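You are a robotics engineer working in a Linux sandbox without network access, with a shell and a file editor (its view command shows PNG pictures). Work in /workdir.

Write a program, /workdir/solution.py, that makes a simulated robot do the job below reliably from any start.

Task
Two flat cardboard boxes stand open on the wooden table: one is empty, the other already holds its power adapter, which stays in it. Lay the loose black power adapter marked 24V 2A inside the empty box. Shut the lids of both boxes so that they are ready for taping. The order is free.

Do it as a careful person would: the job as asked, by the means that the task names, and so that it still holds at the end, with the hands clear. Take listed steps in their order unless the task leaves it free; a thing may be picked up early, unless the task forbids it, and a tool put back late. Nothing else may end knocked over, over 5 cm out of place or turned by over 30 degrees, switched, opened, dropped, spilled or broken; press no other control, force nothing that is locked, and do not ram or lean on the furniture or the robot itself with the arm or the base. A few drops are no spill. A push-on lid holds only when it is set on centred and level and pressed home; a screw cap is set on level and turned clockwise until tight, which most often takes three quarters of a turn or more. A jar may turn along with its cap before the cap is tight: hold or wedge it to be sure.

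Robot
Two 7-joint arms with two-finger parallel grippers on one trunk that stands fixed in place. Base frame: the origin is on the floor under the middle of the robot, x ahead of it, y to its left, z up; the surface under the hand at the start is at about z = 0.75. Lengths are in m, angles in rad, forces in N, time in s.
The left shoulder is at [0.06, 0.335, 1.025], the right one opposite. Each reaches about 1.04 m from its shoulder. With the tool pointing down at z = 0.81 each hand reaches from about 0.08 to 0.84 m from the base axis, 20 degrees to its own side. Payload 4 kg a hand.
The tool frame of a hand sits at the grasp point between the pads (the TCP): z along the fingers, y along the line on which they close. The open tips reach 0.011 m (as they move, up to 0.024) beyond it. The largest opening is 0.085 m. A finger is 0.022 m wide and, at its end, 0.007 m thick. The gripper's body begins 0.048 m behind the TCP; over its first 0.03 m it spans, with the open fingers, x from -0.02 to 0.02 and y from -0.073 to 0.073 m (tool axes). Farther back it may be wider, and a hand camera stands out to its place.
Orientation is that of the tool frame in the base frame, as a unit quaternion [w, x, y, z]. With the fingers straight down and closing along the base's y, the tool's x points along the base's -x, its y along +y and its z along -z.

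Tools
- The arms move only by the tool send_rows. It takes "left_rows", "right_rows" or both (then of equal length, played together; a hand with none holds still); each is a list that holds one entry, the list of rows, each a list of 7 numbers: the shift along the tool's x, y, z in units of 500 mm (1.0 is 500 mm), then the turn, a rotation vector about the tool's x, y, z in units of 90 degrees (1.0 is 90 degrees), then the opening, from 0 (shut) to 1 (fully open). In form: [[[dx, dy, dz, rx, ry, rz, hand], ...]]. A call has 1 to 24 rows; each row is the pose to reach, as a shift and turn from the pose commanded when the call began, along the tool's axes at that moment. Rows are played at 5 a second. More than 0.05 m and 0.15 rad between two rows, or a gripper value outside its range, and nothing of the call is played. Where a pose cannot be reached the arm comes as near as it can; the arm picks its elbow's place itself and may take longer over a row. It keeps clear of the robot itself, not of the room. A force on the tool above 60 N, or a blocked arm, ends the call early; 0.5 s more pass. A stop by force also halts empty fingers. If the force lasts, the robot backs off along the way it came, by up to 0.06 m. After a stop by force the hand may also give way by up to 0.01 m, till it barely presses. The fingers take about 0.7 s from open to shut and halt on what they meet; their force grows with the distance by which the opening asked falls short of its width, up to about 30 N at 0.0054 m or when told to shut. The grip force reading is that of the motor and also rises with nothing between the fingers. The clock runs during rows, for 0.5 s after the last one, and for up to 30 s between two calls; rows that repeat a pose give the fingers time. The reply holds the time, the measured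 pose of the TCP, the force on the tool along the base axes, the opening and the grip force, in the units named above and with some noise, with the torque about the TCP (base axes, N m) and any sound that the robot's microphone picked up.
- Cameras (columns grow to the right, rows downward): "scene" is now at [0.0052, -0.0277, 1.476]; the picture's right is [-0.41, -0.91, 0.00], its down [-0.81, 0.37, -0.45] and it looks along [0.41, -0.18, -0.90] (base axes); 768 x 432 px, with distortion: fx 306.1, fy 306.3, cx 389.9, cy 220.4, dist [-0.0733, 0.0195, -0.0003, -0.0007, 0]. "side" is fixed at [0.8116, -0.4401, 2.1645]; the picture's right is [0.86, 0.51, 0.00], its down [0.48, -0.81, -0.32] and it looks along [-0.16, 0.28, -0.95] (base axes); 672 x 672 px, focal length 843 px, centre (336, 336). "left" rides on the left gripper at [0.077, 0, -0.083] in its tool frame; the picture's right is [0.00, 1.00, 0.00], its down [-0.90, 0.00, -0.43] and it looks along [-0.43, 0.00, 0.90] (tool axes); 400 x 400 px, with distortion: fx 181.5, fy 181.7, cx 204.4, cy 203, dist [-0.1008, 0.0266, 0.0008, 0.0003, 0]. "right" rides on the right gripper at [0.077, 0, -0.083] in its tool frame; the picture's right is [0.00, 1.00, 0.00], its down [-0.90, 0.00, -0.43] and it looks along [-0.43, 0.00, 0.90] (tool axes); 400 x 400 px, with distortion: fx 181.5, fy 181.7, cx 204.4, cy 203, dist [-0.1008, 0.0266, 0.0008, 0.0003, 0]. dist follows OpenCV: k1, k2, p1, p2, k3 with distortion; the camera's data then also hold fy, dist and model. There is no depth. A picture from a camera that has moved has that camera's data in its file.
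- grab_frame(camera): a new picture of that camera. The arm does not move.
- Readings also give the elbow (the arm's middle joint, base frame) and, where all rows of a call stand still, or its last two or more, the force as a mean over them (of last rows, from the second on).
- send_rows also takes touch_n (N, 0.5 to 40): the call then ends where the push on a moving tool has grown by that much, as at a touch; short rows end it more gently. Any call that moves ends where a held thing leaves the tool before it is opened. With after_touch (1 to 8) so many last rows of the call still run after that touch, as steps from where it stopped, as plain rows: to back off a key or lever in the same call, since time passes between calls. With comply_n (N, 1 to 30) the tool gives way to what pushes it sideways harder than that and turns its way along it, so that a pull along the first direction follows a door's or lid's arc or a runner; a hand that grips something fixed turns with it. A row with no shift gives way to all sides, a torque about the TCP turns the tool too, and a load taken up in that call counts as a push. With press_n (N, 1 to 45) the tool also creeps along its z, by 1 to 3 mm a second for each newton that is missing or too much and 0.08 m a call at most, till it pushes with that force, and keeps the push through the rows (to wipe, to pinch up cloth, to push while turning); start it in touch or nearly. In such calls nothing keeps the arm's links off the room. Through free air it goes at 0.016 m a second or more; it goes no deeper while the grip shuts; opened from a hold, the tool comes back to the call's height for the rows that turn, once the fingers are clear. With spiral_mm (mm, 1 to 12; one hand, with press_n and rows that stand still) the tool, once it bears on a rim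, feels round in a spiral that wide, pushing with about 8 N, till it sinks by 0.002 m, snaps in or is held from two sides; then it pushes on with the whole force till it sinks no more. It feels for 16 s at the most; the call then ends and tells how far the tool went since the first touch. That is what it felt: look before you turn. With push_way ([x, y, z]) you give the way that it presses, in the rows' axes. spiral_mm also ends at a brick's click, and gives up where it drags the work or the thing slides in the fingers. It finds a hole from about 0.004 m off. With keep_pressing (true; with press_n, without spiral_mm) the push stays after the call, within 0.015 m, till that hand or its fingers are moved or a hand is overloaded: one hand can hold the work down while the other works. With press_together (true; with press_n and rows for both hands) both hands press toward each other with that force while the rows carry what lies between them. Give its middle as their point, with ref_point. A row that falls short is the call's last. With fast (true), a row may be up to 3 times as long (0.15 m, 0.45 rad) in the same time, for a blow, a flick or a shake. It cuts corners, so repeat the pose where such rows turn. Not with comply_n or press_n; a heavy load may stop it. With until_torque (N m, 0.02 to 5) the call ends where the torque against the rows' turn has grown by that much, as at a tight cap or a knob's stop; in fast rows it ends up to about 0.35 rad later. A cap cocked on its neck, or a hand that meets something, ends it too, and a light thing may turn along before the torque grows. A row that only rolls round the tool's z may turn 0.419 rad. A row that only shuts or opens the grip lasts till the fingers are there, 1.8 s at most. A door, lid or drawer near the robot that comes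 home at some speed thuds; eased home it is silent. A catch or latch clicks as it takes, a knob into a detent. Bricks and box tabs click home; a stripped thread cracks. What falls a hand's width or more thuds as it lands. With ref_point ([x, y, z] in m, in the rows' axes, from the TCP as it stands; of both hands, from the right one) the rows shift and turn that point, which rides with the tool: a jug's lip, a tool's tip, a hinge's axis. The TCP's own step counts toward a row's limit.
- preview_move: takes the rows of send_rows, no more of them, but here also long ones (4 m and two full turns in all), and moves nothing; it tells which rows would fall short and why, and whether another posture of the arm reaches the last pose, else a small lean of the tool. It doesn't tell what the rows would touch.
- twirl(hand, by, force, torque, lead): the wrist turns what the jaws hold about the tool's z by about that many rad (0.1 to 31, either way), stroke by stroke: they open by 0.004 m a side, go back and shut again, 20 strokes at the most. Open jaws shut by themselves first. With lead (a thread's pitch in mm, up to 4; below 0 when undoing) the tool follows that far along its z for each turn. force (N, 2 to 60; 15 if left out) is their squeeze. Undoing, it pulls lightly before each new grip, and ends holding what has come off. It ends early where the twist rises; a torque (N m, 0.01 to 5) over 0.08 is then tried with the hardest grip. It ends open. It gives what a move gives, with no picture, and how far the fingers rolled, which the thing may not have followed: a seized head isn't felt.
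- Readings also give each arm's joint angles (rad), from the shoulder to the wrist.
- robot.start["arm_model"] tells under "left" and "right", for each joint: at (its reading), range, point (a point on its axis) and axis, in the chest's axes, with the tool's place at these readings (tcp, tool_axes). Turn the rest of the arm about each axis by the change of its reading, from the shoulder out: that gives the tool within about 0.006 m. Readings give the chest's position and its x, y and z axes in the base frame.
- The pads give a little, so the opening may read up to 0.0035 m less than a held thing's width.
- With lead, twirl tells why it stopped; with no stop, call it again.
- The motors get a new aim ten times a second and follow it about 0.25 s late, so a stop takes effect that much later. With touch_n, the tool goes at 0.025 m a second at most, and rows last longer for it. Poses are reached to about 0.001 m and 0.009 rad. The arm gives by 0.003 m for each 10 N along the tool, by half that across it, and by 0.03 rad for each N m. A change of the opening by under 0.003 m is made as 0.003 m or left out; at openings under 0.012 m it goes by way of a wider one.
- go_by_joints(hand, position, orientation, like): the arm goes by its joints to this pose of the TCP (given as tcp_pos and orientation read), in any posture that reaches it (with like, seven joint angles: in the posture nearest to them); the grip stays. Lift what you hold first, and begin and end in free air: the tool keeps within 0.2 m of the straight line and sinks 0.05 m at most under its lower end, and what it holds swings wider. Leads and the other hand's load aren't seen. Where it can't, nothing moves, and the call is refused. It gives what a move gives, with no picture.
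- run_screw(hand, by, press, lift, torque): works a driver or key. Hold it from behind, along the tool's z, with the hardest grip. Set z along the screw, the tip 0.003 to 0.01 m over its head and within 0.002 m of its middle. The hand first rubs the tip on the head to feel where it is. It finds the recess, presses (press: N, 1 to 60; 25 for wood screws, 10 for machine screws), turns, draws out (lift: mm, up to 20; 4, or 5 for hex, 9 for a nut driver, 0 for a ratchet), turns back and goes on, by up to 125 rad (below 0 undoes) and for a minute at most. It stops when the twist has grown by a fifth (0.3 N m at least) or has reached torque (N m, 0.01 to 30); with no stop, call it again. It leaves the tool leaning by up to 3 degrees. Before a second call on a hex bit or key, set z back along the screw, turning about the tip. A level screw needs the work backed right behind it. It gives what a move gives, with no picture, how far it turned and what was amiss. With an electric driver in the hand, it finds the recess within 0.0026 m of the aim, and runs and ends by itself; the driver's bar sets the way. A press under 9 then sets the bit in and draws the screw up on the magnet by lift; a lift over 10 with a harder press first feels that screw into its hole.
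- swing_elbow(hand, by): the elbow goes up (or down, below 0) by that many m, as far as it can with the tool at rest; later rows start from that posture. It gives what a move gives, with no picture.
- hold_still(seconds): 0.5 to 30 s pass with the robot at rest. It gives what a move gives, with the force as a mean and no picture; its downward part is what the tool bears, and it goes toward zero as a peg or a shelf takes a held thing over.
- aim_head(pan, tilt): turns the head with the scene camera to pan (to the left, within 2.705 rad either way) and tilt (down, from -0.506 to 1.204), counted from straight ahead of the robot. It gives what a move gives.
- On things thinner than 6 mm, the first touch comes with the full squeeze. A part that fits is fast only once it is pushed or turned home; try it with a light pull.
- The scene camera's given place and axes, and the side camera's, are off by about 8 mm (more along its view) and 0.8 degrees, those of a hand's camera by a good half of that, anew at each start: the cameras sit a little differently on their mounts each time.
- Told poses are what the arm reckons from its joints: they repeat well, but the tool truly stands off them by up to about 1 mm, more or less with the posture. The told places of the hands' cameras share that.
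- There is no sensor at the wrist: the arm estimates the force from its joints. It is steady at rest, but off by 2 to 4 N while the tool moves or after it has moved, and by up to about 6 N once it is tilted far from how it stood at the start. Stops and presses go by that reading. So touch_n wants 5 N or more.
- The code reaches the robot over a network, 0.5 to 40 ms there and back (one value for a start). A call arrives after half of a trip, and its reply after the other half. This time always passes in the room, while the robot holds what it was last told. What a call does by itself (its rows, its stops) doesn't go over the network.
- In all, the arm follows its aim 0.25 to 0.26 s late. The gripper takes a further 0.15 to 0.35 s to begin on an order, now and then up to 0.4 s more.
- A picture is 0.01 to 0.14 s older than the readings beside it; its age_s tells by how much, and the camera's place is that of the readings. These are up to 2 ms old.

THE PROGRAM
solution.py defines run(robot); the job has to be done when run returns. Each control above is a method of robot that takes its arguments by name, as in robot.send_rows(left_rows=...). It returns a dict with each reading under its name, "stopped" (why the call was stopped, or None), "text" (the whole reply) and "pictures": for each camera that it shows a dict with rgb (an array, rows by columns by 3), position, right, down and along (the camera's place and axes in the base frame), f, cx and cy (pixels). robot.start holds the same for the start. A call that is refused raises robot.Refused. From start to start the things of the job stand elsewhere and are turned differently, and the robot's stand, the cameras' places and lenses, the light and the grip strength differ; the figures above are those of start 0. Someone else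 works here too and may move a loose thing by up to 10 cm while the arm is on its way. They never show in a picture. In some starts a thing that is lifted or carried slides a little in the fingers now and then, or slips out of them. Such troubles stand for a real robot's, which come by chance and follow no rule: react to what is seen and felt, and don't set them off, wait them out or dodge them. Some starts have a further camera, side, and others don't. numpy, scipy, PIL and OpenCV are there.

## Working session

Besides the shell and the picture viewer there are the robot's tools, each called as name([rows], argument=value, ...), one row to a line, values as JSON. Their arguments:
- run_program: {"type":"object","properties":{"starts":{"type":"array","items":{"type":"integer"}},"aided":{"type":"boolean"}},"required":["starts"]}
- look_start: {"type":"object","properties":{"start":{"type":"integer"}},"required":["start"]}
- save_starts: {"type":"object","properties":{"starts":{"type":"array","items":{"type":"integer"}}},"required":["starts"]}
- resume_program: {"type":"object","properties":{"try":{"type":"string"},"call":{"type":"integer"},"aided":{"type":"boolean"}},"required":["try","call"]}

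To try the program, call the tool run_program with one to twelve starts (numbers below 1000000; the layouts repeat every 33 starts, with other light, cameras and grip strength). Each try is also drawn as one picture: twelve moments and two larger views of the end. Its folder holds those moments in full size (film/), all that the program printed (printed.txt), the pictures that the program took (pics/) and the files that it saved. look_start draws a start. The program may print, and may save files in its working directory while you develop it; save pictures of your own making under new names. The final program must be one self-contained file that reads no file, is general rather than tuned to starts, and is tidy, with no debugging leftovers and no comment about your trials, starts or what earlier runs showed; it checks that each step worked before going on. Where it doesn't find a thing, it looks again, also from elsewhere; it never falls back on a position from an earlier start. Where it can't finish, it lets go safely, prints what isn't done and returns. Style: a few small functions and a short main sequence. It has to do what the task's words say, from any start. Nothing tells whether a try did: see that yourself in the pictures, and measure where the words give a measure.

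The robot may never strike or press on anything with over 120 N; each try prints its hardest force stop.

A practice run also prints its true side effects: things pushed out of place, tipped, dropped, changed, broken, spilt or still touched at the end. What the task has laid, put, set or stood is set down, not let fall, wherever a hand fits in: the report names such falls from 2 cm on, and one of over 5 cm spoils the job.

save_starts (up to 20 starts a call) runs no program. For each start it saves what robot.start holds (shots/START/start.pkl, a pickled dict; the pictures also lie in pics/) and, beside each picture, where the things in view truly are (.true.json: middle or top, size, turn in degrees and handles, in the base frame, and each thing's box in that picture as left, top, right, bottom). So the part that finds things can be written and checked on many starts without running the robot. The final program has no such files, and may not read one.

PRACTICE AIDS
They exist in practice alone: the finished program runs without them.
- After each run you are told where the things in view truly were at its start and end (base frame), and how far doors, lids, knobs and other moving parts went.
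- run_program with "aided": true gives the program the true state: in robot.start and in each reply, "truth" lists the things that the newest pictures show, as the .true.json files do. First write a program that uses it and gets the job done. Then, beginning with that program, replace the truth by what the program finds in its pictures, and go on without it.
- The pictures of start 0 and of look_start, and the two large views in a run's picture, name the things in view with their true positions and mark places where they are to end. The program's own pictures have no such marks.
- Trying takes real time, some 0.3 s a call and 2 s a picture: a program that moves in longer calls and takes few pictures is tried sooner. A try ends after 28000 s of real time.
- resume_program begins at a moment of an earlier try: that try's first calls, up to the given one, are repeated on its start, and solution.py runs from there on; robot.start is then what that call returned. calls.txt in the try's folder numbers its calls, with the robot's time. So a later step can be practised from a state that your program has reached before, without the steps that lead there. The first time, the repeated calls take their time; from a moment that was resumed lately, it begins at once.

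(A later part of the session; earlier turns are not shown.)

View /tmp/sc0.png

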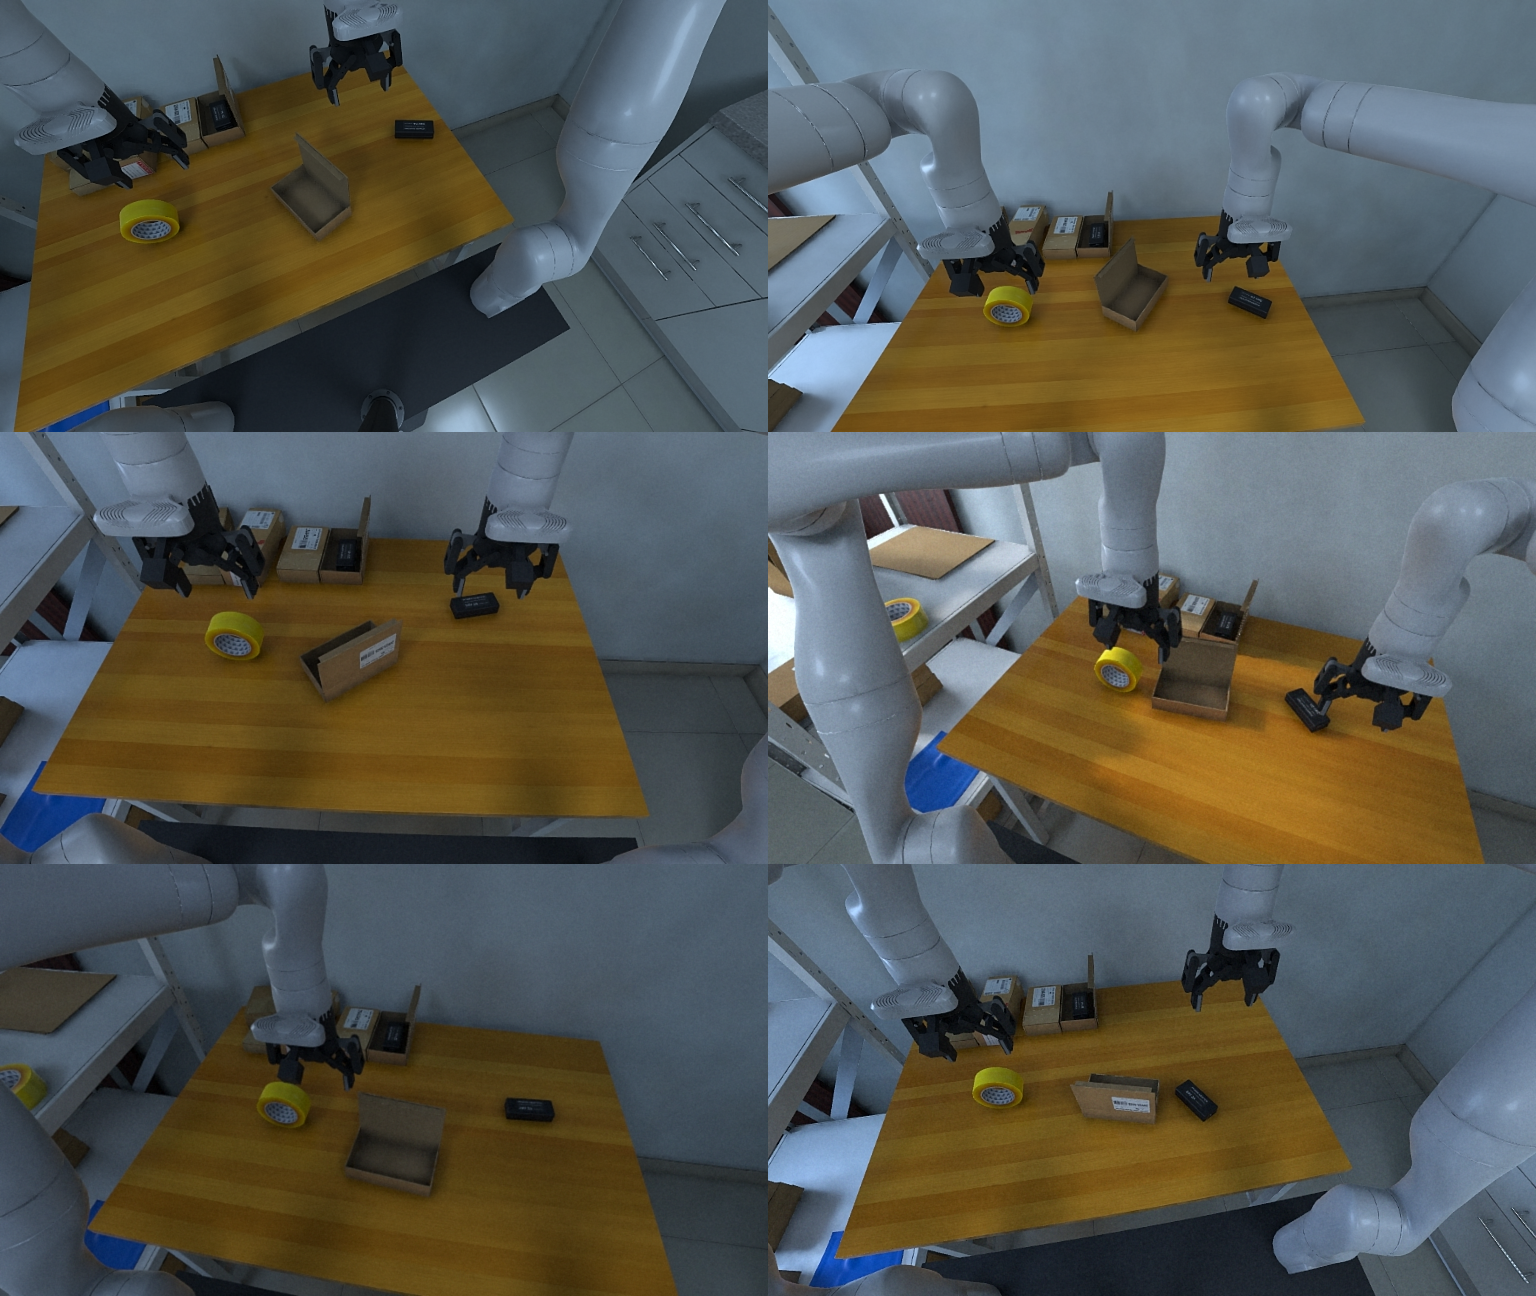

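View /tmp/sc2.png

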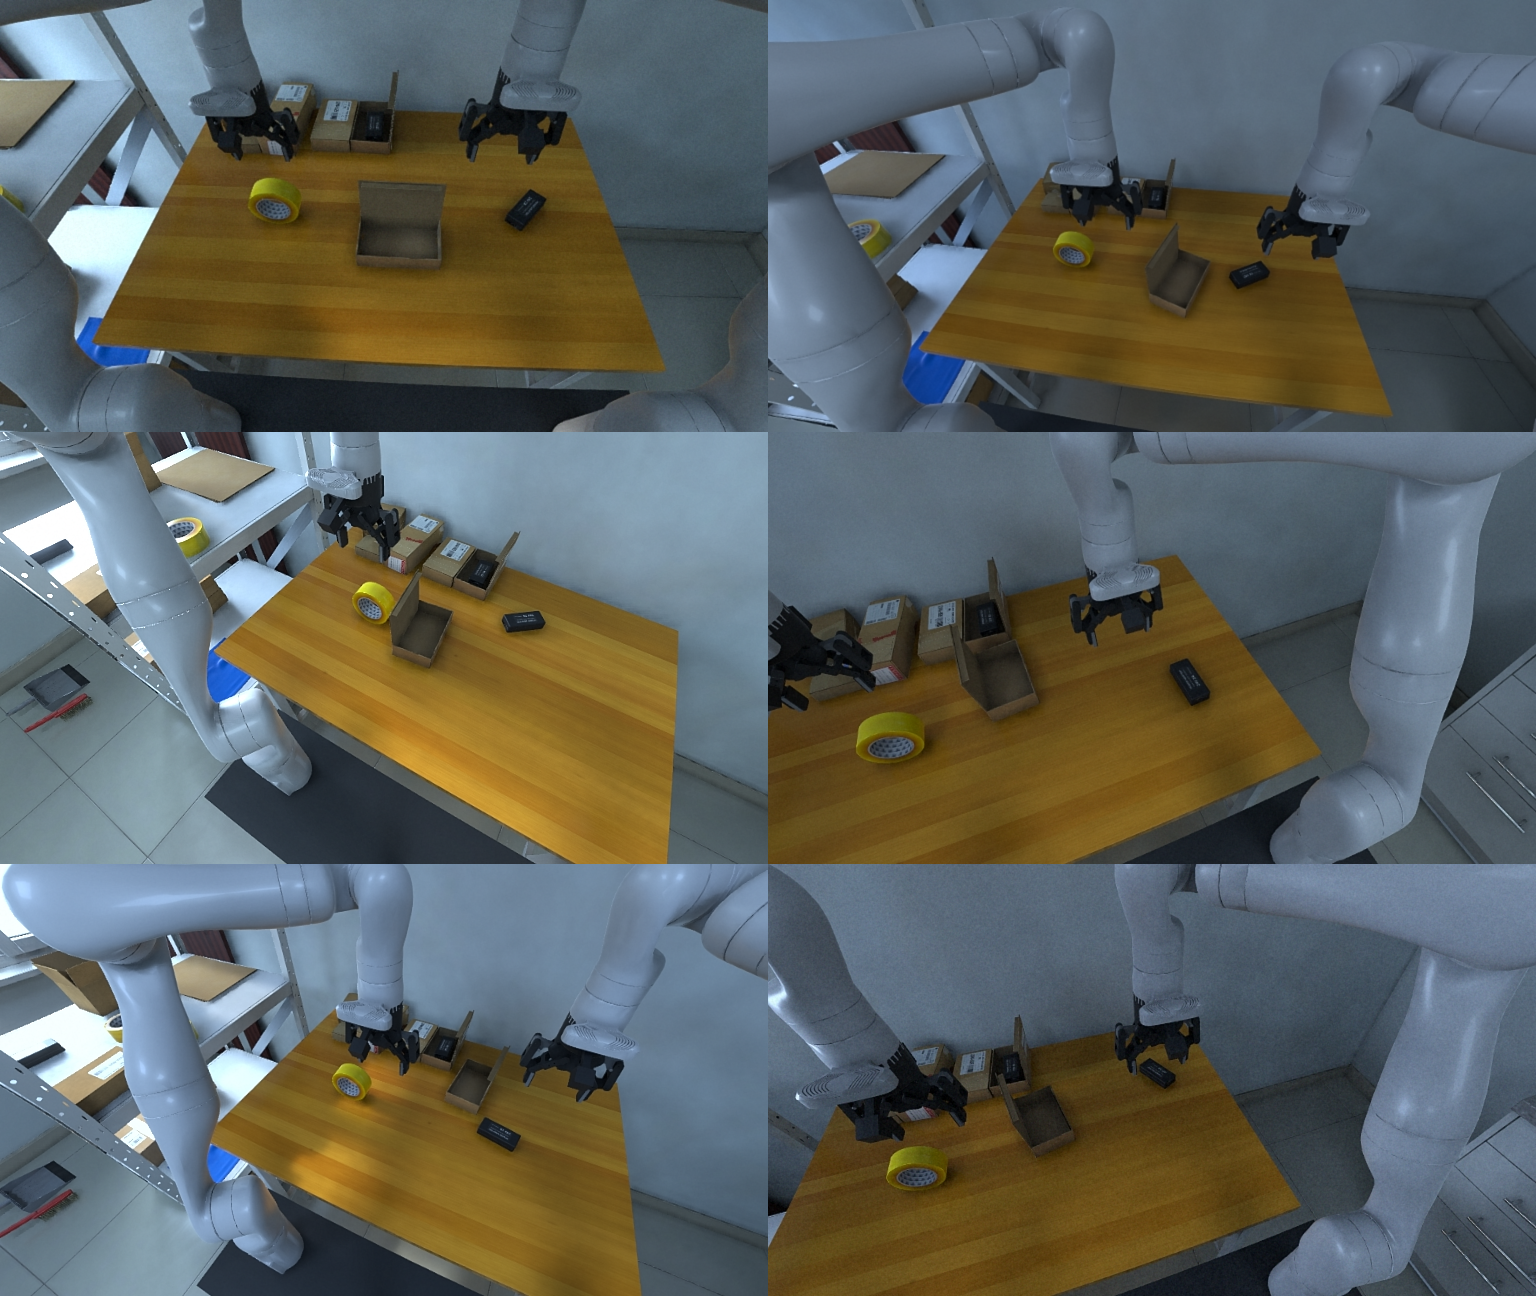

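look_start(start=16)

```text
clock: 0.0
left_tcp_pos: [0.4003, 0.2261, 1.097]
left_orientation: [-0.001, 0.002, 1.0, 0.001]
left_contact_force: [0.0, 0.0, 0.0]
left_moment: [0.0, 0.0, 0.0]
left_finger_gap: 0.0851
left_gripper_force: 0.0
left_joint angles: [-0.719, 0.471, -1.548, 1.557, 0.471, 1.576, 2.32]
left_elbow: [0.1919, 0.4609, 1.4029]
right_tcp_pos: [0.4493, -0.0958, 1.1215]
right_orientation: [0.001, 0.0, 1.0, 0.0]
right_contact_force: [0.0, 0.0, 0.0]
right_moment: [0.0, 0.0, 0.0]
right_finger_gap: 0.0851
right_gripper_force: 0.0
right_joint angles: [0.318, 0.363, -0.351, 1.192, 0.122, 1.606, 2.499]
right_elbow: [0.202, -0.289, 1.4191]
chest position: [-0.0, -0.0001, 1.0248]
chest axes: [[1.0, -0.0002, 0.0], [0.0002, 1.0, 0.0], [0.0, 0.0, 1.0]]
head pan, tilt: [0.422, 0.819]
pictures: runs/002_start16/pics/000_scene.png, runs/002_start16/pics/000_right.png, runs/002_start16/pics/000_left.png, runs/002_start16/pics/000_side.png
```

```bash
mkdir -p /workdir/dev; cd /workdir; cat > dev/base.py <<'E'
import numpy as np, cv2, pickle, time
from scipy.spatial.transform import Rotation as Rot
Z=np.array([0,0,1.])
def unit(v):
    v=np.asarray(v,float); return v/np.linalg.norm(v)
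def frame(z,x):
    z=unit(z); x=np.asarray(x,float); x=unit(x-z*(x@z)); return np.c_[x,np.cross(z,x),z]
class Bot:
    def __init__(s,robot):
        s.r=robot; s.last=robot.start; s.grip={h:min(1,robot.start[h+'_finger_gap']/0.085) for h in('left','right')}
    def pose(s,h):
        q=s.last[h+'_orientation']
        return np.array(s.last[h+'_tcp_pos']),Rot.from_quat(q,scalar_first=True).as_matrix()
    def rows(s,h,way,step=0.04,turn=0.13):
        p0,R0=s.pose(h); p,R=p0,R0; out=[]
        for q,Q in way:
            rv=Rot.from_matrix(R.T@Q).as_rotvec()
            n=max(1,int(np.ceil(max(np.linalg.norm(q-p)/step,np.linalg.norm(rv)/turn))))
            for k in range(1,n+1): out.append((p+(q-p)*k/n,R@Rot.from_rotvec(rv*k/n).as_matrix()))
            p,R=q,Q
        return out
    def move(s,h,way,grip=None,step=0.04,turn=0.13,**kw):
        if grip is not None: s.grip[h]=grip
        poses=s.rows(h,[(np.array(a,float),b) for a,b in way],step,turn)
        p0,R0=s.pose(h)
        for i in range(0,len(poses),24):
            ch=poses[i:i+24]
            rows=[[*(R0.T@(p-p0)/0.5),*(Rot.from_matrix(R0.T@R).as_rotvec()/(np.pi/2)),s.grip[h]] for p,R in ch]
            rows=[[float(x) for x in r] for r in rows]
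            s.last=s.r.send_rows(**{h+'_rows':[rows]},**kw)
            if s.last['stopped']: print('STOP',s.last['stopped']); break
            p0,R0=ch[-1]
        return s.last
    def show(s,h,tag=''):
        l=s.last; print(tag,'t',l['clock'],'p',l[h+'_tcp_pos'],'F',l[h+'_contact_force'],'gap',l[h+'_finger_gap'],'q',l[h+'_joint angles'],{k:v for k,v in l.items() if 'sound' in k or 'heard' in k})
def things(rep):
    return {t['name']+('_top' if 'top' in t else ''):t for t in rep.get('truth',[])}
E
cat > dev/e1.py <<'E'
def run(robot):
    b=Bot(robot); T=things(robot.start)
    lid=T['twenty-four volt two amp adapter box lid']; box=T['twenty-four volt two amp adapter box_top']
    piv=np.array(lid['pivot']); a=np.radians(box['yaw']); u=np.array([np.cos(a),np.sin(a),0]); v=np.cross(Z,u)
    h='right'
    D=frame(-Z,[-1,0,0])
    b.move('left',[([0.35,0.45,1.1],D)])
    print(b.last['text']); print(b.last.keys(), b.last['pictures'].keys())
    b.move(h,[(piv-u*0.10+Z*0.2,D),(piv-u*0.08+Z*0.06,D)]); robot.grab_frame(camera=h)
    R=frame(-Z,-v)
    b.move(h,[(piv-u*0.10+Z*0.2,D),(piv-v*0.2+Z*0.2,R),(piv-v*0.16+Z*0.06,frame(-Z+v*0.7,-v))]); robot.grab_frame(camera=h)
    b.move(h,[(piv-v*0.2+Z*0.2,R)],grip=0)
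    b.move('left',[(piv+v*0.2+Z*0.3,frame(-Z,v)),(piv+v*0.2-u*0.05+Z*0.15,frame(-Z-v*0.8,v))])
    def pt(th,r): return piv+r*(-u*np.cos(np.radians(th))+Z*np.sin(np.radians(th)))
    b.move(h,[(piv+u*0.045+Z*0.2,R),(piv+u*0.045+Z*0.10,R)])
    for th in (100,85,70,55,40,30,22):
        tip=pt(th,0.08)
        b.move(h,[(tip+Z*0.02,R)],step=0.01); b.show(h,th)
        g=robot.grab_frame(camera='left'); t=things(g)
        print({k:(x.get('now'),x.get('centre'),x.get('yaw')) for k,x in t.items() if 'box' in k})
    b.move(h,[(pt(22,0.08)+Z*0.08,R)],step=0.01); b.show(h,'up')
    g=robot.grab_frame(camera='left'); t=things(g)
    print({k:(x.get('now'),x.get('centre'),x.get('yaw')) for k,x in t.items() if 'box' in k})
    b.move(h,[(pt(22,0.09)+Z*0.02,R)],step=0.01)
    b.move(h,[(pt(0,0.09)+Z*0.0,R)],step=0.004,touch_n=8); b.show(h,'touch'); print(b.last['text'])
    g=robot.grab_frame(camera='left'); t=things(g)
    print({k:(x.get('now'),x.get('centre'),x.get('yaw')) for k,x in t.items() if 'box' in k})
    b.move(h,[(pt(0,0.09)+Z*0.15,R)],step=0.02); b.show(h,'up')
    robot.hold_still(seconds=5)
    g=robot.grab_frame(camera='left'); t=things(g)
    print({k:(x.get('now'),x.get('centre'),x.get('yaw')) for k,x in t.items() if 'box' in k})
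    robot.grab_frame(camera='right')
E
cat dev/base.py dev/e1.py > solution.py
```

```text
(no output)
```

run_program(starts=[12], aided=true)

```text
start 12: the program ran to its end; ended at 37 s after 31 calls; force stops 0; side effects: none; picture: runs/003_start12/film.png
truly, at the start (base frame, m): twenty-four volt two amp power adapter middle [0.59, -0.318, 0.765], turned 139.0 degrees; twenty-four volt two amp adapter box top [0.471, 0.005, 0.753], turned -1.0 degrees; twenty-four volt two amp adapter box lid middle [0.531, 0.004, 0.857], turned to 95.0 degrees (shut 0.0, open 170.0); gashed adapter box lid middle [0.883, 0.035, 0.857], turned to 95.0 degrees (shut 0.0, open 170.0); packing tape roll middle [0.55, 0.311, 0.81], turned -89.0 degrees; twenty-four volt two amp adapter box middle [0.471, 0.005, 0.774], turned -1.0 degrees
truly, at the end (base frame, m): twenty-four volt two amp power adapter middle [0.59, -0.318, 0.765], turned 139.0 degrees; twenty-four volt two amp adapter box top [0.471, 0.005, 0.753], turned -1.0 degrees; twenty-four volt two amp adapter box lid middle [0.531, 0.004, 0.857], turned to 95.0 degrees (shut 0.0, open 170.0); gashed adapter box lid middle [0.883, 0.035, 0.857], turned to 95.0 degrees (shut 0.0, open 170.0); twenty-four volt two amp adapter box middle [0.471, 0.005, 0.774], turned -1.0 degrees; packing tape roll middle [0.55, 0.311, 0.81], turned -89.0 degrees
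truly, parts that move: twenty-four volt two amp adapter box lid turns from 0 (shut) to 170 (open) degrees: 95 at the start, 95 to 95 on the way, 95 at the end; gashed adapter box lid turns from 0 (shut) to 170 (open) degrees: 95 at the start, 95 to 95 on the way, 95 at the end; free end of the full spare tape roll turns from -10 (shut) to 178 (open) degrees: 0 at the start, 0 to 0 on the way, 0 at the end
[0.4527, 0.0047, 0.8479] F [1.4, 0.7, 1.8] gap 0.0 q [0.12, 1.497, -1.855, 1.508, 1.508, 1.861, 3.046] {}
{'twenty-four volt two amp adapter box_top': (None, None, -1.0), 'twenty-four volt two amp adapter box lid': (95.0, [0.531, 0.004, 0.857], None), 'gashed adapter box lid': (95.0, [0.883, 0.035, 0.857], None), 'twenty-four volt two amp adapter box': (None, [0.471, 0.005, 0.774], -1.0), 'gashed adapter box': (None, [0.886, 0.095, 0.774], -92.0)}
up t 24.3 p [0.4532, 0.0055, 0.9077] F [0.7, 2.2, -0.1] gap 0.0 q [0.157, 1.449, -1.984, 1.435, 1.491, 1.991, 3.067] {}
{'twenty-four volt two amp adapter box_top': (None, None, -1.0), 'twenty-four volt two amp adapter box lid': (95.0, [0.531, 0.004, 0.857], None), 'gashed adapter box lid': (95.0, [0.883, 0.035, 0.857], None), 'twenty-four volt two amp adapter box': (None, [0.471, 0.005, 0.774], -1.0)}
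touch t 29.4 p [0.4372, 0.0056, 0.7975] F [2.2, 0.7, 0.2] gap 0.0 q [0.094, 1.496, -1.695, 1.6, 1.496, 1.691, 2.991] {}
clock: 29.4
left_tcp_pos: [0.4647, 0.2922, 1.0986]
left_orientation: [0.001, 0.485, 0.875, 0.001]
left_contact_force: [0.0, 0.8, -2.3]
left_moment: [-0.25, 0.09, -0.2]
left_finger_gap: 0.0851
left_gripper_force: 0.1
left_joint angles: [-0.599, 0.997, -2.042, 1.412, 1.007, 2.051, 3.06]
left_elbow: [0.3409, 0.5402, 1.2578]
right_tcp_pos: [0.4372, 0.0056, 0.7975]
right_orientation: [0.002, -0.701, 0.713, 0.0]
right_contact_force: [2.2, 0.7, 0.2]
right_moment: [0.06, 0.36, 0.21]
right_finger_gap: 0.0
right_gripper_force: 16.2
right_joint angles: [0.094, 1.496, -1.695, 1.6, 1.496, 1.691, 2.991]
right_elbow: [0.4781, -0.303, 1.0619]
right joints allow a turn about the tool's z of: [6.283, 0.0]
chest position: [0.0001, 0.0001, 1.0248]
chest axes: [[1.0, 0.0, 0.0], [0.0, 1.0, 0.0], [0.0, 0.0, 1.0]]
head pan, tilt: [0.044, 0.949]
{'twenty-four volt two amp adapter box_top': (None, None, -1.0), 'twenty-four volt two amp adapter box lid': (95.0, [0.531, 0.004, 0.857], None), 'gashed adapter box lid': (95.0, [0.883, 0.035, 0.857], None), 'twenty-four volt two amp adapter box': (None, [0.471, 0.005, 0.774], -1.0)}
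up t 31.6 p [0.4368, 0.0062, 0.948] F [0.3, 1.7, 1.1] gap 0.0 q [0.129, 1.264, -1.843, 1.421, 1.297, 1.871, 3.06] {}
{'twenty-four volt two amp adapter box_top': (None, None, -1.0), 'twenty-four volt two amp adapter box lid': (95.0, [0.531, 0.004, 0.857], None), 'gashed adapter box lid': (95.0, [0.883, 0.035, 0.857], None), 'twenty-four volt two amp adapter box': (None, [0.471, 0.005, 0.774], -1.0)}
```

```bash
cd /workdir; ls runs/003_start12 runs/003_start12/pics; cut -c1-260 runs/003_start12/printed.txt | grep -v "^{'tw" | head -40; cat runs/003_start12/calls.txt | cut -c1-200
```

```text
runs/003_start12:
calls.txt
film
film.png
pics
printed.txt
solution.py

runs/003_start12/pics:
000_left.json
000_left.png
000_right.json
000_right.png
000_scene.json
000_scene.png
000_side.json
000_side.png
003_right.json
003_right.png
006_right.json
006_right.png
012_left.json
012_left.png
014_left.json
014_left.png
016_left.json
016_left.png
018_left.json
018_left.png
021_left.json
021_left.png
023_left.json
023_left.png
025_left.json
025_left.png
027_left.json
027_left.png
031_left.json
031_left.png
036_left.json
036_left.png
037_right.json
037_right.png
clock: 2.4
left_tcp_pos: [0.35, 0.4495, 1.0999]
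left_orientation: [0.003, 0.001, 1.0, -0.001]
left_contact_force: [0.0, 0.2, -1.4]
left_moment: [-0.2, -0.07, -0.2]
left_finger_gap: 0.0851
left_gripper_force: 0.0
left_joint angles: [-1.635, 0.412, -1.726, 1.658, 0.405, 1.546, 3.032]
left_elbow: [0.037, 0.4922, 1.4129]
right_tcp_pos: [0.4347, -0.1505, 1.0976]
right_orientation: [0.0, 0.001, 1.0, 0.0]
right_contact_force: [1.0, -0.5, 1.0]
right_moment: [0.12, 0.31, 0.08]
right_finger_gap: 0.0851
right_gripper_force: 0.0
right_joint angles: [0.038, 0.293, -0.564, 1.395, 0.155, 1.497, 2.546]
right_elbow: [0.1779, -0.332, 1.4291]
left joints allow a turn about the tool's z of: [0.698, -6.283]
chest position: [0.0001, 0.0001, 1.0248]
chest axes: [[1.0, 0.0, 0.0], [0.0, 1.0, 0.0], [0.0, 0.0, 1.0]]
head pan, tilt: [0.044, 0.949]
dict_keys(['stopped', 'text', 'clock', 'left_tcp_pos', 'left_orientation', 'left_contact_force', 'left_moment', 'left_finger_gap', 'left_gripper_force', 'left_joint angles', 'left_elbow', 'right_tcp_pos', 'right_orientation', 'right_contact_force', 'right_mome
100 t 13.9 p [0.5073, -0.1397, 0.9874] F [0.3, 2.2, 0.8] gap 0.0 q [-0.166, 1.293, -2.033, 1.424, 1.34, 2.051, 3.058] {}
85 t 15.0 p [0.5073, -0.1221, 0.9762] F [1.0, 0.1, 1.2] gap 0.0 q [-0.124, 1.323, -2.035, 1.421, 1.375, 2.053, 3.058] {}
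70 t 16.5 p [0.5029, -0.0904, 0.9549] F [2.2, -0.2, -0.3] gap 0.0 q [-0.049, 1.375, -2.04, 1.428, 1.438, 2.053, 3.063] {}
55 t 18.2 p [0.4928, -0.0531, 0.9274] F [2.3, 0.1, 1.2] gap 0.0 q [0.037, 1.44, -2.042, 1.435, 1.506, 2.049, 3.06] {}
40 t 20.2 p [0.4731, -0.015, 0.8884] F [0.0, 2.7, 1.7] gap 0.0 q [0.127, 1.531, -2.049, 1.466, 1.59, 2.049, 3.056] {}
30 t 21.5 p [0.4573, 0.0054, 0.8584] F [0.2, 0.1, 0.0] gap 0.0 q [0.138, 1.518, -1.922, 1.492, 1.548, 1.925, 3.053] {}
22 t 22.4 p [0.4527, 0.0047, 0.8479] F [1.4, 0.7, 1.8] gap 0.0 q [0.12, 1.497, -1.855, 1.508, 1.508, 1.861, 3.046] {}
up t 24.3 p [0.4532, 0.0055, 0.9077] F [0.7, 2.2, -0.1] gap 0.0 q [0.157, 1.449, -1.984, 1.435, 1.491, 1.991, 3.067] {}
touch t 29.4 p [0.4372, 0.0056, 0.7975] F [2.2, 0.7, 0.2] gap 0.0 q [0.094, 1.496, -1.695, 1.6, 1.496, 1.691, 2.991] {}
clock: 29.4
left_tcp_pos: [0.4647, 0.2922, 1.0986]
left_orientation: [0.001, 0.485, 0.875, 0.001]
left_contact_force: [0.0, 0.8, -2.3]
left_moment: [-0.25, 0.09, -0.2]
left_finger_gap: 0.0851
left_gripper_force: 0.1
left_joint angles: [-0.599, 0.997, -2.042, 1.412, 1.007, 2.051, 3.06]
left_elbow: [0.3409, 0.5402, 1.2578]
1 2.4 s send_rows
2 4.7 s send_rows
3 4.7 s grab_frame
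4 8.3 s send_rows
5 8.4 s grab_frame
6 9.6 s send_rows
7 12.0 s send_rows
8 12.8 s send_rows
9 13.9 s send_rows
10 13.9 s grab_frame
11 15.0 s send_rows
12 15.0 s grab_frame
13 16.5 s send_rows
14 16.5 s grab_frame
15 18.2 s send_rows
16 18.2 s grab_frame
17 20.2 s send_rows
18 20.2 s grab_frame
19 21.5 s send_rows
20 21.5 s grab_frame
21 22.4 s send_rows
22 22.4 s grab_frame
23 24.3 s send_rows
24 24.3 s grab_frame
25 26.1 s send_rows
26 29.4 s send_rows
27 29.4 s grab_frame
28 31.6 s send_rows
29 37.1 s hold_still
30 37.2 s grab_frame
31 37.2 s grab_frame
```

View /workdir/runs/003_start12/film.png

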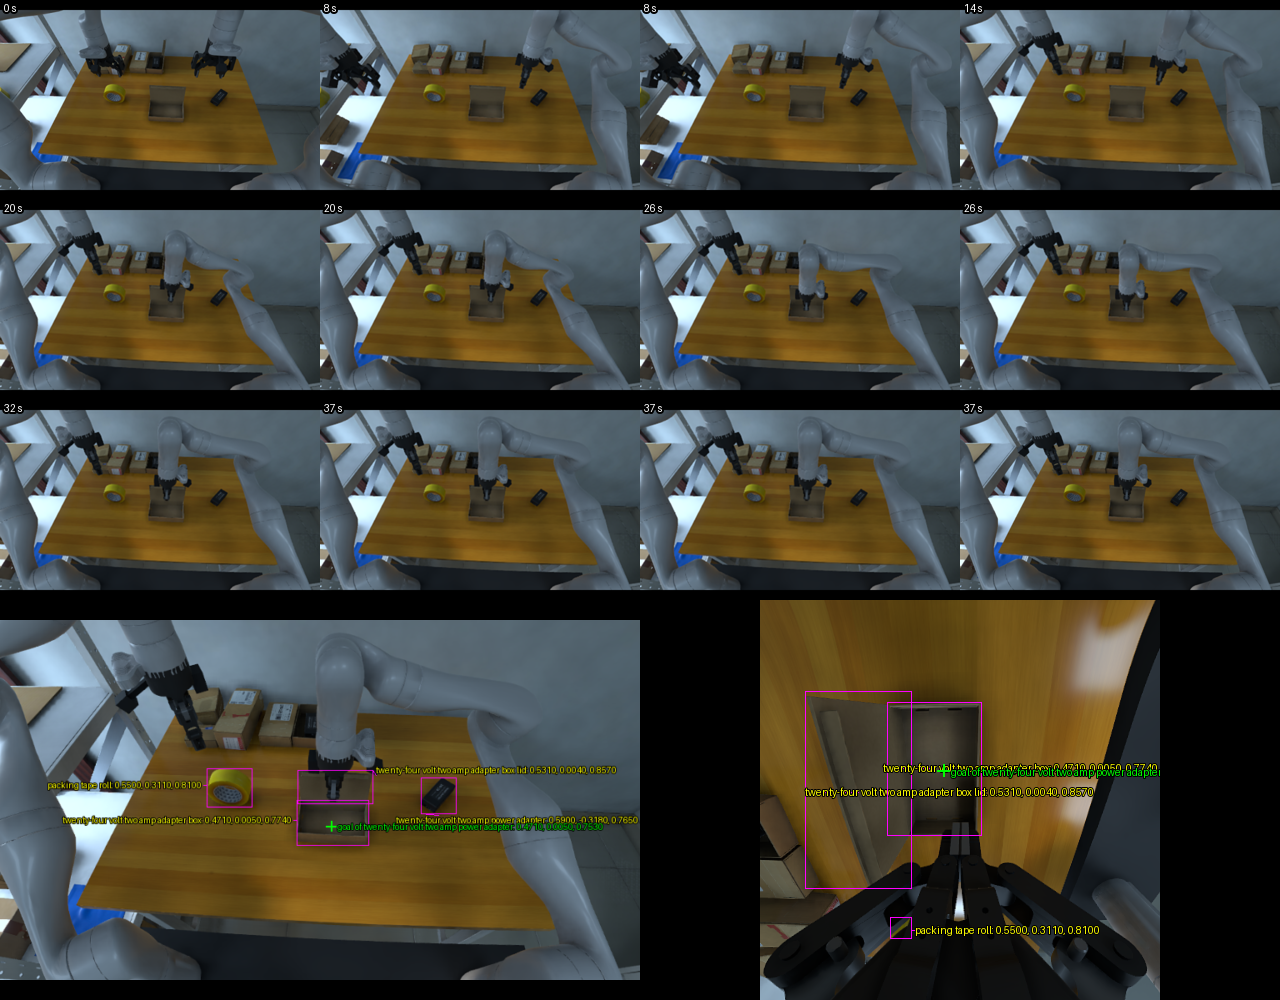

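```bash
cd /workdir; cat > dev/mont.py <<'E'
import sys
from PIL import Image
out,cols,scale=sys.argv[1],int(sys.argv[2]),float(sys.argv[3])
ims=[Image.open(f).convert('RGB') for f in sys.argv[4:]]
ims=[i.resize((int(i.width*scale),int(i.height*scale)),Image.LANCZOS).point(lambda v:255*(v/255)**0.7) for i in ims]
w=max(i.width for i in ims);h=max(i.height for i in ims)
M=Image.new('RGB',(w*cols,h*((len(ims)+cols-1)//cols)))
for k,i in enumerate(ims): M.paste(i,((k%cols)*w,(k//cols)*h))
M.save(out)
E
P=runs/003_start12/pics; python3 dev/mont.py /tmp/a.png 2 1.8 $P/003_right.png $P/006_right.png $P/037_right.png $P/036_left.png
```

```text
(no output)
```

View /tmp/a.png

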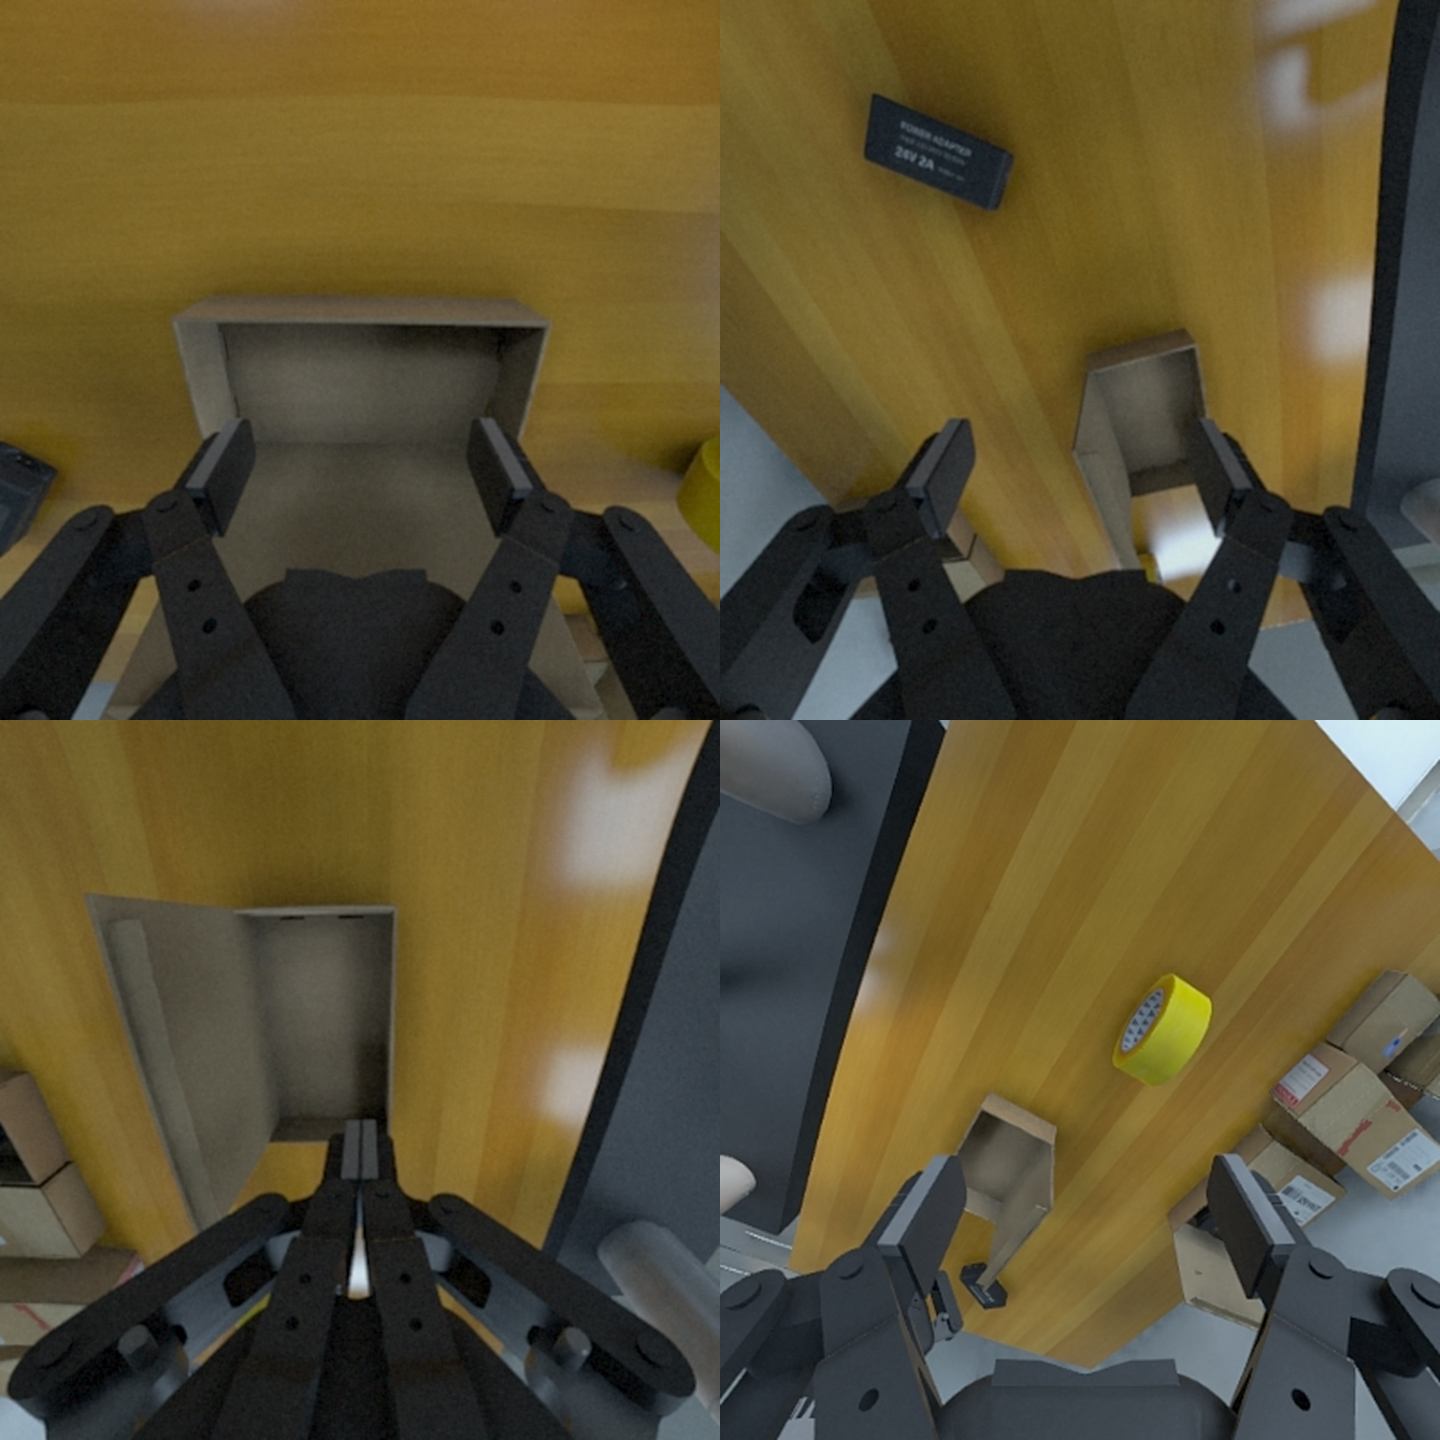

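```bash
cd /workdir; cat > dev/e1.py <<'E'
def run(robot):
    b=Bot(robot); T=things(robot.start)
    N='twenty-four volt two amp adapter box'
    lid=T[N+' lid']; box=T[N+'_top']
    piv=np.array(lid['pivot']); a=np.radians(box['yaw']); u=np.array([np.cos(a),np.sin(a),0]); v=np.cross(Z,u)
    h='right'
    D=frame(-Z,[-1,0,0])
    b.move('left',[([0.35,0.45,1.1],D)])
    R=frame(-Z,v)
    def pt(th,r): return piv+r*(-u*np.cos(np.radians(th))+Z*np.sin(np.radians(th)))
    def st(cam='scene'):
        print('   keys',[k for k in b.last if k not in robot.start], 'ntruth',len(b.last.get('truth',[])))
        g=robot.grab_frame(camera=cam); t=things(g)
        print('   lid',t[N+' lid']['now'],t[N+'_top']['top'],t[N+'_top']['yaw'])
    b.move(h,[(piv+u*0.045+Z*0.2,R),(piv+u*0.045+Z*0.10,R)],grip=0)
    for th in (100,85,70,55,40,30,22):
        tip=pt(th,0.08)
        b.move(h,[(tip+Z*0.02,R)],step=0.01); b.show(h,th)
        st()
    b.move(h,[(pt(22,0.08)+Z*0.08,R)],step=0.01); b.show(h,'up')
    st('right')
    b.move(h,[(pt(22,0.09)+Z*0.02,R)],step=0.01)
    b.move(h,[(pt(0,0.09)+Z*0.0,R)],step=0.004,touch_n=8); b.show(h,'touch'); print(b.last['text'])
    st('right')
    b.move(h,[(pt(0,0.09)+Z*0.15,R)],step=0.02); b.show(h,'up')
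    robot.hold_still(seconds=5)
    st('right')
E
cat dev/base.py dev/e1.py > solution.py
```

```text
(no output)
```

run_program(starts=[12], aided=true)

```text
start 12: the program ran to its end; ended at 27 s after 24 calls; force stops 0; side effects: none; picture: runs/004_start12/film.png
truly, at the start (base frame, m): twenty-four volt two amp power adapter middle [0.59, -0.318, 0.765], turned 139.0 degrees; twenty-four volt two amp adapter box top [0.471, 0.005, 0.753], turned -1.0 degrees; twenty-four volt two amp adapter box lid middle [0.531, 0.004, 0.857], turned to 95.0 degrees (shut 0.0, open 170.0); gashed adapter box lid middle [0.883, 0.035, 0.857], turned to 95.0 degrees (shut 0.0, open 170.0); packing tape roll middle [0.55, 0.311, 0.81], turned -89.0 degrees; twenty-four volt two amp adapter box middle [0.471, 0.005, 0.774], turned -1.0 degrees
truly, at the end (base frame, m): twenty-four volt two amp power adapter middle [0.59, -0.318, 0.765], turned 139.0 degrees; twenty-four volt two amp adapter box top [0.467, 0.005, 0.753], turned -1.0 degrees; twenty-four volt two amp adapter box lid middle [0.463, 0.005, 0.798], turned to -0.0 degrees (shut 0.0, open 170.0); gashed adapter box lid middle [0.883, 0.035, 0.857], turned to 95.0 degrees (shut 0.0, open 170.0); twenty-four volt two amp adapter box middle [0.467, 0.005, 0.774], turned -1.0 degrees; free end of the full spare tape roll middle [0.374, 0.739, 0.984], turned to 0.0 degrees (shut -10.0, open 178.0); packing tape roll middle [0.55, 0.311, 0.81], turned -89.0 degrees; full spare tape roll middle [0.36, 0.8, 0.984], turned -90.0 degrees
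truly, parts that move: twenty-four volt two amp adapter box lid turns from 0 (shut) to 170 (open) degrees: 95 at the start, -0 to 95 on the way, -0 at the end; gashed adapter box lid turns from 0 (shut) to 170 (open) degrees: 95 at the start, 95 to 95 on the way, 95 at the end; free end of the full spare tape roll turns from -10 (shut) to 178 (open) degrees: 0 at the start, 0 to 0 on the way, 0 at the end; flat adapter box lid turns from 0 (shut) to 170 (open) degrees: -0 at the start, -0 to -0 on the way, -0 at the end
468, 0.15, 0.998, 0.744] {}
   keys ["right joints allow a turn about the tool's z of"] ntruth 10
   lid 36.0 [0.467, 0.005, 0.753] -1.0
30 t 12.9 p [0.4575, 0.0049, 0.8578] F [0.7, 0.3, 0.2] gap 0.0 q [0.579, 0.695, -0.194, 1.511, 0.148, 0.949, 0.733] {}
   keys ["right joints allow a turn about the tool's z of"] ntruth 10
   lid 25.6 [0.467, 0.005, 0.753] -1.0
22 t 13.8 p [0.4533, 0.005, 0.8483] F [0.7, 2.4, -0.2] gap 0.0 q [0.59, 0.703, -0.19, 1.529, 0.159, 0.927, 0.726] {}
   keys ["right joints allow a turn about the tool's z of"] ntruth 9
   lid 17.9 [0.467, 0.005, 0.753] -1.0
up t 15.5 p [0.4528, 0.0057, 0.9078] F [1.9, 0.1, -0.8] gap 0.0 q [0.578, 0.621, -0.209, 1.464, 0.136, 1.063, 0.735] {}
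   keys ["right joints allow a turn about the tool's z of"] ntruth 8
   lid 17.9 [0.467, 0.005, 0.753] -1.0
STOP stopped in row 10 (right hand): the force on the tool changed by as much as was asked; the commanded pose now lies on the row's line, as far along as the tool got
touch t 19.7 p [0.4407, 0.0054, 0.824] F [0.8, 0.9, 3.1] gap 0.0 q [0.614, 0.723, -0.175, 1.587, 0.157, 0.85, 0.698] {'heard': 'click'}
clock: 19.7
left_tcp_pos: [0.35, 0.4497, 1.0998]
left_orientation: [0.0, 0.0, 1.0, 0.0]
left_contact_force: [-1.2, 0.8, -1.1]
left_moment: [-0.3, -0.12, -0.2]
left_finger_gap: 0.0851
left_gripper_force: 0.1
left_joint angles: [-1.627, 0.41, -1.717, 1.656, 0.407, 1.552, 3.03]
left_elbow: [0.0381, 0.4909, 1.413]
right_tcp_pos: [0.4407, 0.0054, 0.824]
right_orientation: [0.002, 0.715, 0.7, -0.002]
right_contact_force: [0.8, 0.9, 3.1]
right_moment: [-0.14, 0.16, 0.14]
right_finger_gap: 0.0
right_gripper_force: 11.1
right_joint angles: [0.614, 0.723, -0.175, 1.587, 0.157, 0.85, 0.698]
right_elbow: [0.29, -0.1749, 1.341]
right joints allow a turn about the tool's z of: [4.712, -2.967]
chest position: [0.0001, 0.0001, 1.0248]
chest axes: [[1.0, 0.0, 0.0], [0.0, 1.0, 0.0], [0.0, 0.0, 1.0]]
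head pan, tilt: [0.044, 0.949]
heard: click
stopped in row 10 (right hand): the force on the tool changed by as much as was asked; the commanded pose now lies on the row's line, as far along as the tool got
   keys ["right joints allow a turn about the tool's z of", 'heard', 'stopped in row 10 (right hand)'] ntruth 8
   lid -0.0 [0.467, 0.005, 0.753] -1.0
up t 21.7 p [0.4369, 0.0047, 0.9484] F [1.2, -0.6, -0.7] gap 0.0 q [0.59, 0.557, -0.216, 1.44, 0.122, 1.161, 0.731] {}
   keys ["right joints allow a turn about the tool's z of"] ntruth 8
   lid -0.0 [0.467, 0.005, 0.753] -1.0
```

```bash
cd /workdir; cut -c1-200 runs/004_start12/printed.txt | head -30
```

```text
100 t 7.4 p [0.5407, 0.0036, 0.8968] F [3.3, -0.3, 2.2] gap 0.0 q [0.513, 0.784, -0.183, 1.183, 0.141, 1.183, 0.85] {}
   keys ["right joints allow a turn about the tool's z of"] ntruth 12
   lid 89.2 [0.471, 0.005, 0.753] -1.0
85 t 8.5 p [0.5196, 0.004, 0.8974] F [2.7, 0.0, 0.6] gap 0.0 q [0.524, 0.749, -0.192, 1.251, 0.138, 1.157, 0.834] {}
   keys ["right joints allow a turn about the tool's z of"] ntruth 12
   lid 77.8 [0.468, 0.005, 0.753] -1.0
70 t 9.7 p [0.4999, 0.0051, 0.8935] F [2.2, -0.1, 0.5] gap 0.0 q [0.543, 0.716, -0.194, 1.333, 0.143, 1.105, 0.803] {}
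   keys ["right joints allow a turn about the tool's z of"] ntruth 10
   lid 65.1 [0.467, 0.005, 0.753] -1.0
55 t 10.8 p [0.4808, 0.0046, 0.8834] F [0.8, 1.2, -0.7] gap 0.0 q [0.557, 0.696, -0.195, 1.408, 0.145, 1.049, 0.775] {}
   keys ["right joints allow a turn about the tool's z of"] ntruth 10
   lid 50.7 [0.467, 0.005, 0.753] -1.0
40 t 11.9 p [0.4659, 0.005, 0.8691] F [-0.3, -0.4, 2.0] gap 0.0 q [0.578, 0.693, -0.19, 1.468, 0.15, 0.998, 0.744] {}
   keys ["right joints allow a turn about the tool's z of"] ntruth 10
   lid 36.0 [0.467, 0.005, 0.753] -1.0
30 t 12.9 p [0.4575, 0.0049, 0.8578] F [0.7, 0.3, 0.2] gap 0.0 q [0.579, 0.695, -0.194, 1.511, 0.148, 0.949, 0.733] {}
   keys ["right joints allow a turn about the tool's z of"] ntruth 10
   lid 25.6 [0.467, 0.005, 0.753] -1.0
22 t 13.8 p [0.4533, 0.005, 0.8483] F [0.7, 2.4, -0.2] gap 0.0 q [0.59, 0.703, -0.19, 1.529, 0.159, 0.927, 0.726] {}
   keys ["right joints allow a turn about the tool's z of"] ntruth 9
   lid 17.9 [0.467, 0.005, 0.753] -1.0
up t 15.5 p [0.4528, 0.0057, 0.9078] F [1.9, 0.1, -0.8] gap 0.0 q [0.578, 0.621, -0.209, 1.464, 0.136, 1.063, 0.735] {}
   keys ["right joints allow a turn about the tool's z of"] ntruth 8
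   lid 17.9 [0.467, 0.005, 0.753] -1.0
STOP stopped in row 10 (right hand): the force on the tool changed by as much as was asked; the commanded pose now lies on the row's line, as far along as the tool got
touch t 19.7 p [0.4407, 0.0054, 0.824] F [0.8, 0.9, 3.1] gap 0.0 q [0.614, 0.723, -0.175, 1.587, 0.157, 0.85, 0.698] {'heard': 'click'}
clock: 19.7
left_tcp_pos: [0.35, 0.4497, 1.0998]
left_orientation: [0.0, 0.0, 1.0, 0.0]
left_contact_force: [-1.2, 0.8, -1.1]
```

```bash
cd /workdir; cat > dev/ov.py <<'E'
import json,numpy as np,cv2
def load(p):
    c={k:(np.array(v) if isinstance(v,list) else v) for k,v in json.load(open(p+'.json')).items()}
    c['rgb']=cv2.imread(p+'.png')[:,:,::-1].copy(); return c
def project(c,P):
    d=np.asarray(P)-c['position']; z=d@c['along']; x=d@c['right']/z; y=d@c['down']/z
    k1,k2,p1,p2,k3=c.get('dist',np.zeros(5)); r=x*x+y*y; g=1+r*(k1+r*(k2+r*k3))
    return np.stack([c['f']*(x*g+2*p1*x*y+p2*(r+2*x*x))+c['cx'],c.get('fy',c['f'])*(y*g+p1*(r+2*y*y)+2*p2*x*y)+c['cy']],-1)
def big(c,S,gam=0.6):
    return cv2.resize((255*(c['rgb'][:,:,::-1]/255.)**gam).astype(np.uint8),None,fx=S,fy=S,interpolation=cv2.INTER_CUBIC)
def line(im,c,a,b,S,col=(0,255,0)):
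    for p in project(c,np.linspace(a,b,25)): cv2.circle(im,tuple(int(v) for v in (p+.5)*S),1,col,-1)
E
cat > /tmp/t.py <<'E'
import sys; sys.path.insert(0,'dev')
from ov import *
c=load('runs/003_start12/pics/037_right'); S=5
im=big(c,S)
a=np.radians(-0.7);u=np.array([np.cos(a),np.sin(a),0]);v=np.array([-u[1],u[0],0]);Z=np.array([0,0,1.]);o=np.array([.4712,.0048,.75])
P=lambda x,y,z:o+u*x+v*y+Z*z
cs=[(-1,-1),(1,-1),(1,1),(-1,1)]
for i in range(4):
    p,q=cs[i],cs[(i+1)%4]
    line(im,c,P(p[0]*.057,p[1]*.096,.047),P(q[0]*.057,q[1]*.096,.047),S)
th=np.radians(95)
L=lambda r,y,d=0:P(.0555-r*np.cos(th)-d*np.sin(th),y,.048+r*np.sin(th)-d*np.cos(th))
line(im,c,L(0,-.096),L(.113,-.096),S);line(im,c,L(0,.096),L(.113,.096),S);line(im,c,L(.113,.096),L(.113,-.096),S)
line(im,c,L(.107,.08,.018),L(.107,-.08,.018),S,(0,0,255))
cv2.imwrite('/tmp/a.png',im[400:1600,100:1400])
ims=[]
for s in (0,2,5,7,9,12):
  for h in('left','right'):
    c=load(f'shots/{s}/pics/000_{h}'); ims.append(big(c,3)[200*3:330*3,80*3:330*3])
cv2.imwrite('/tmp/b.png',np.vstack([np.hstack(ims[i:i+2]) for i in range(0,8,2)]))
E
python3 /tmp/t.py
```

```text
(no output)
```

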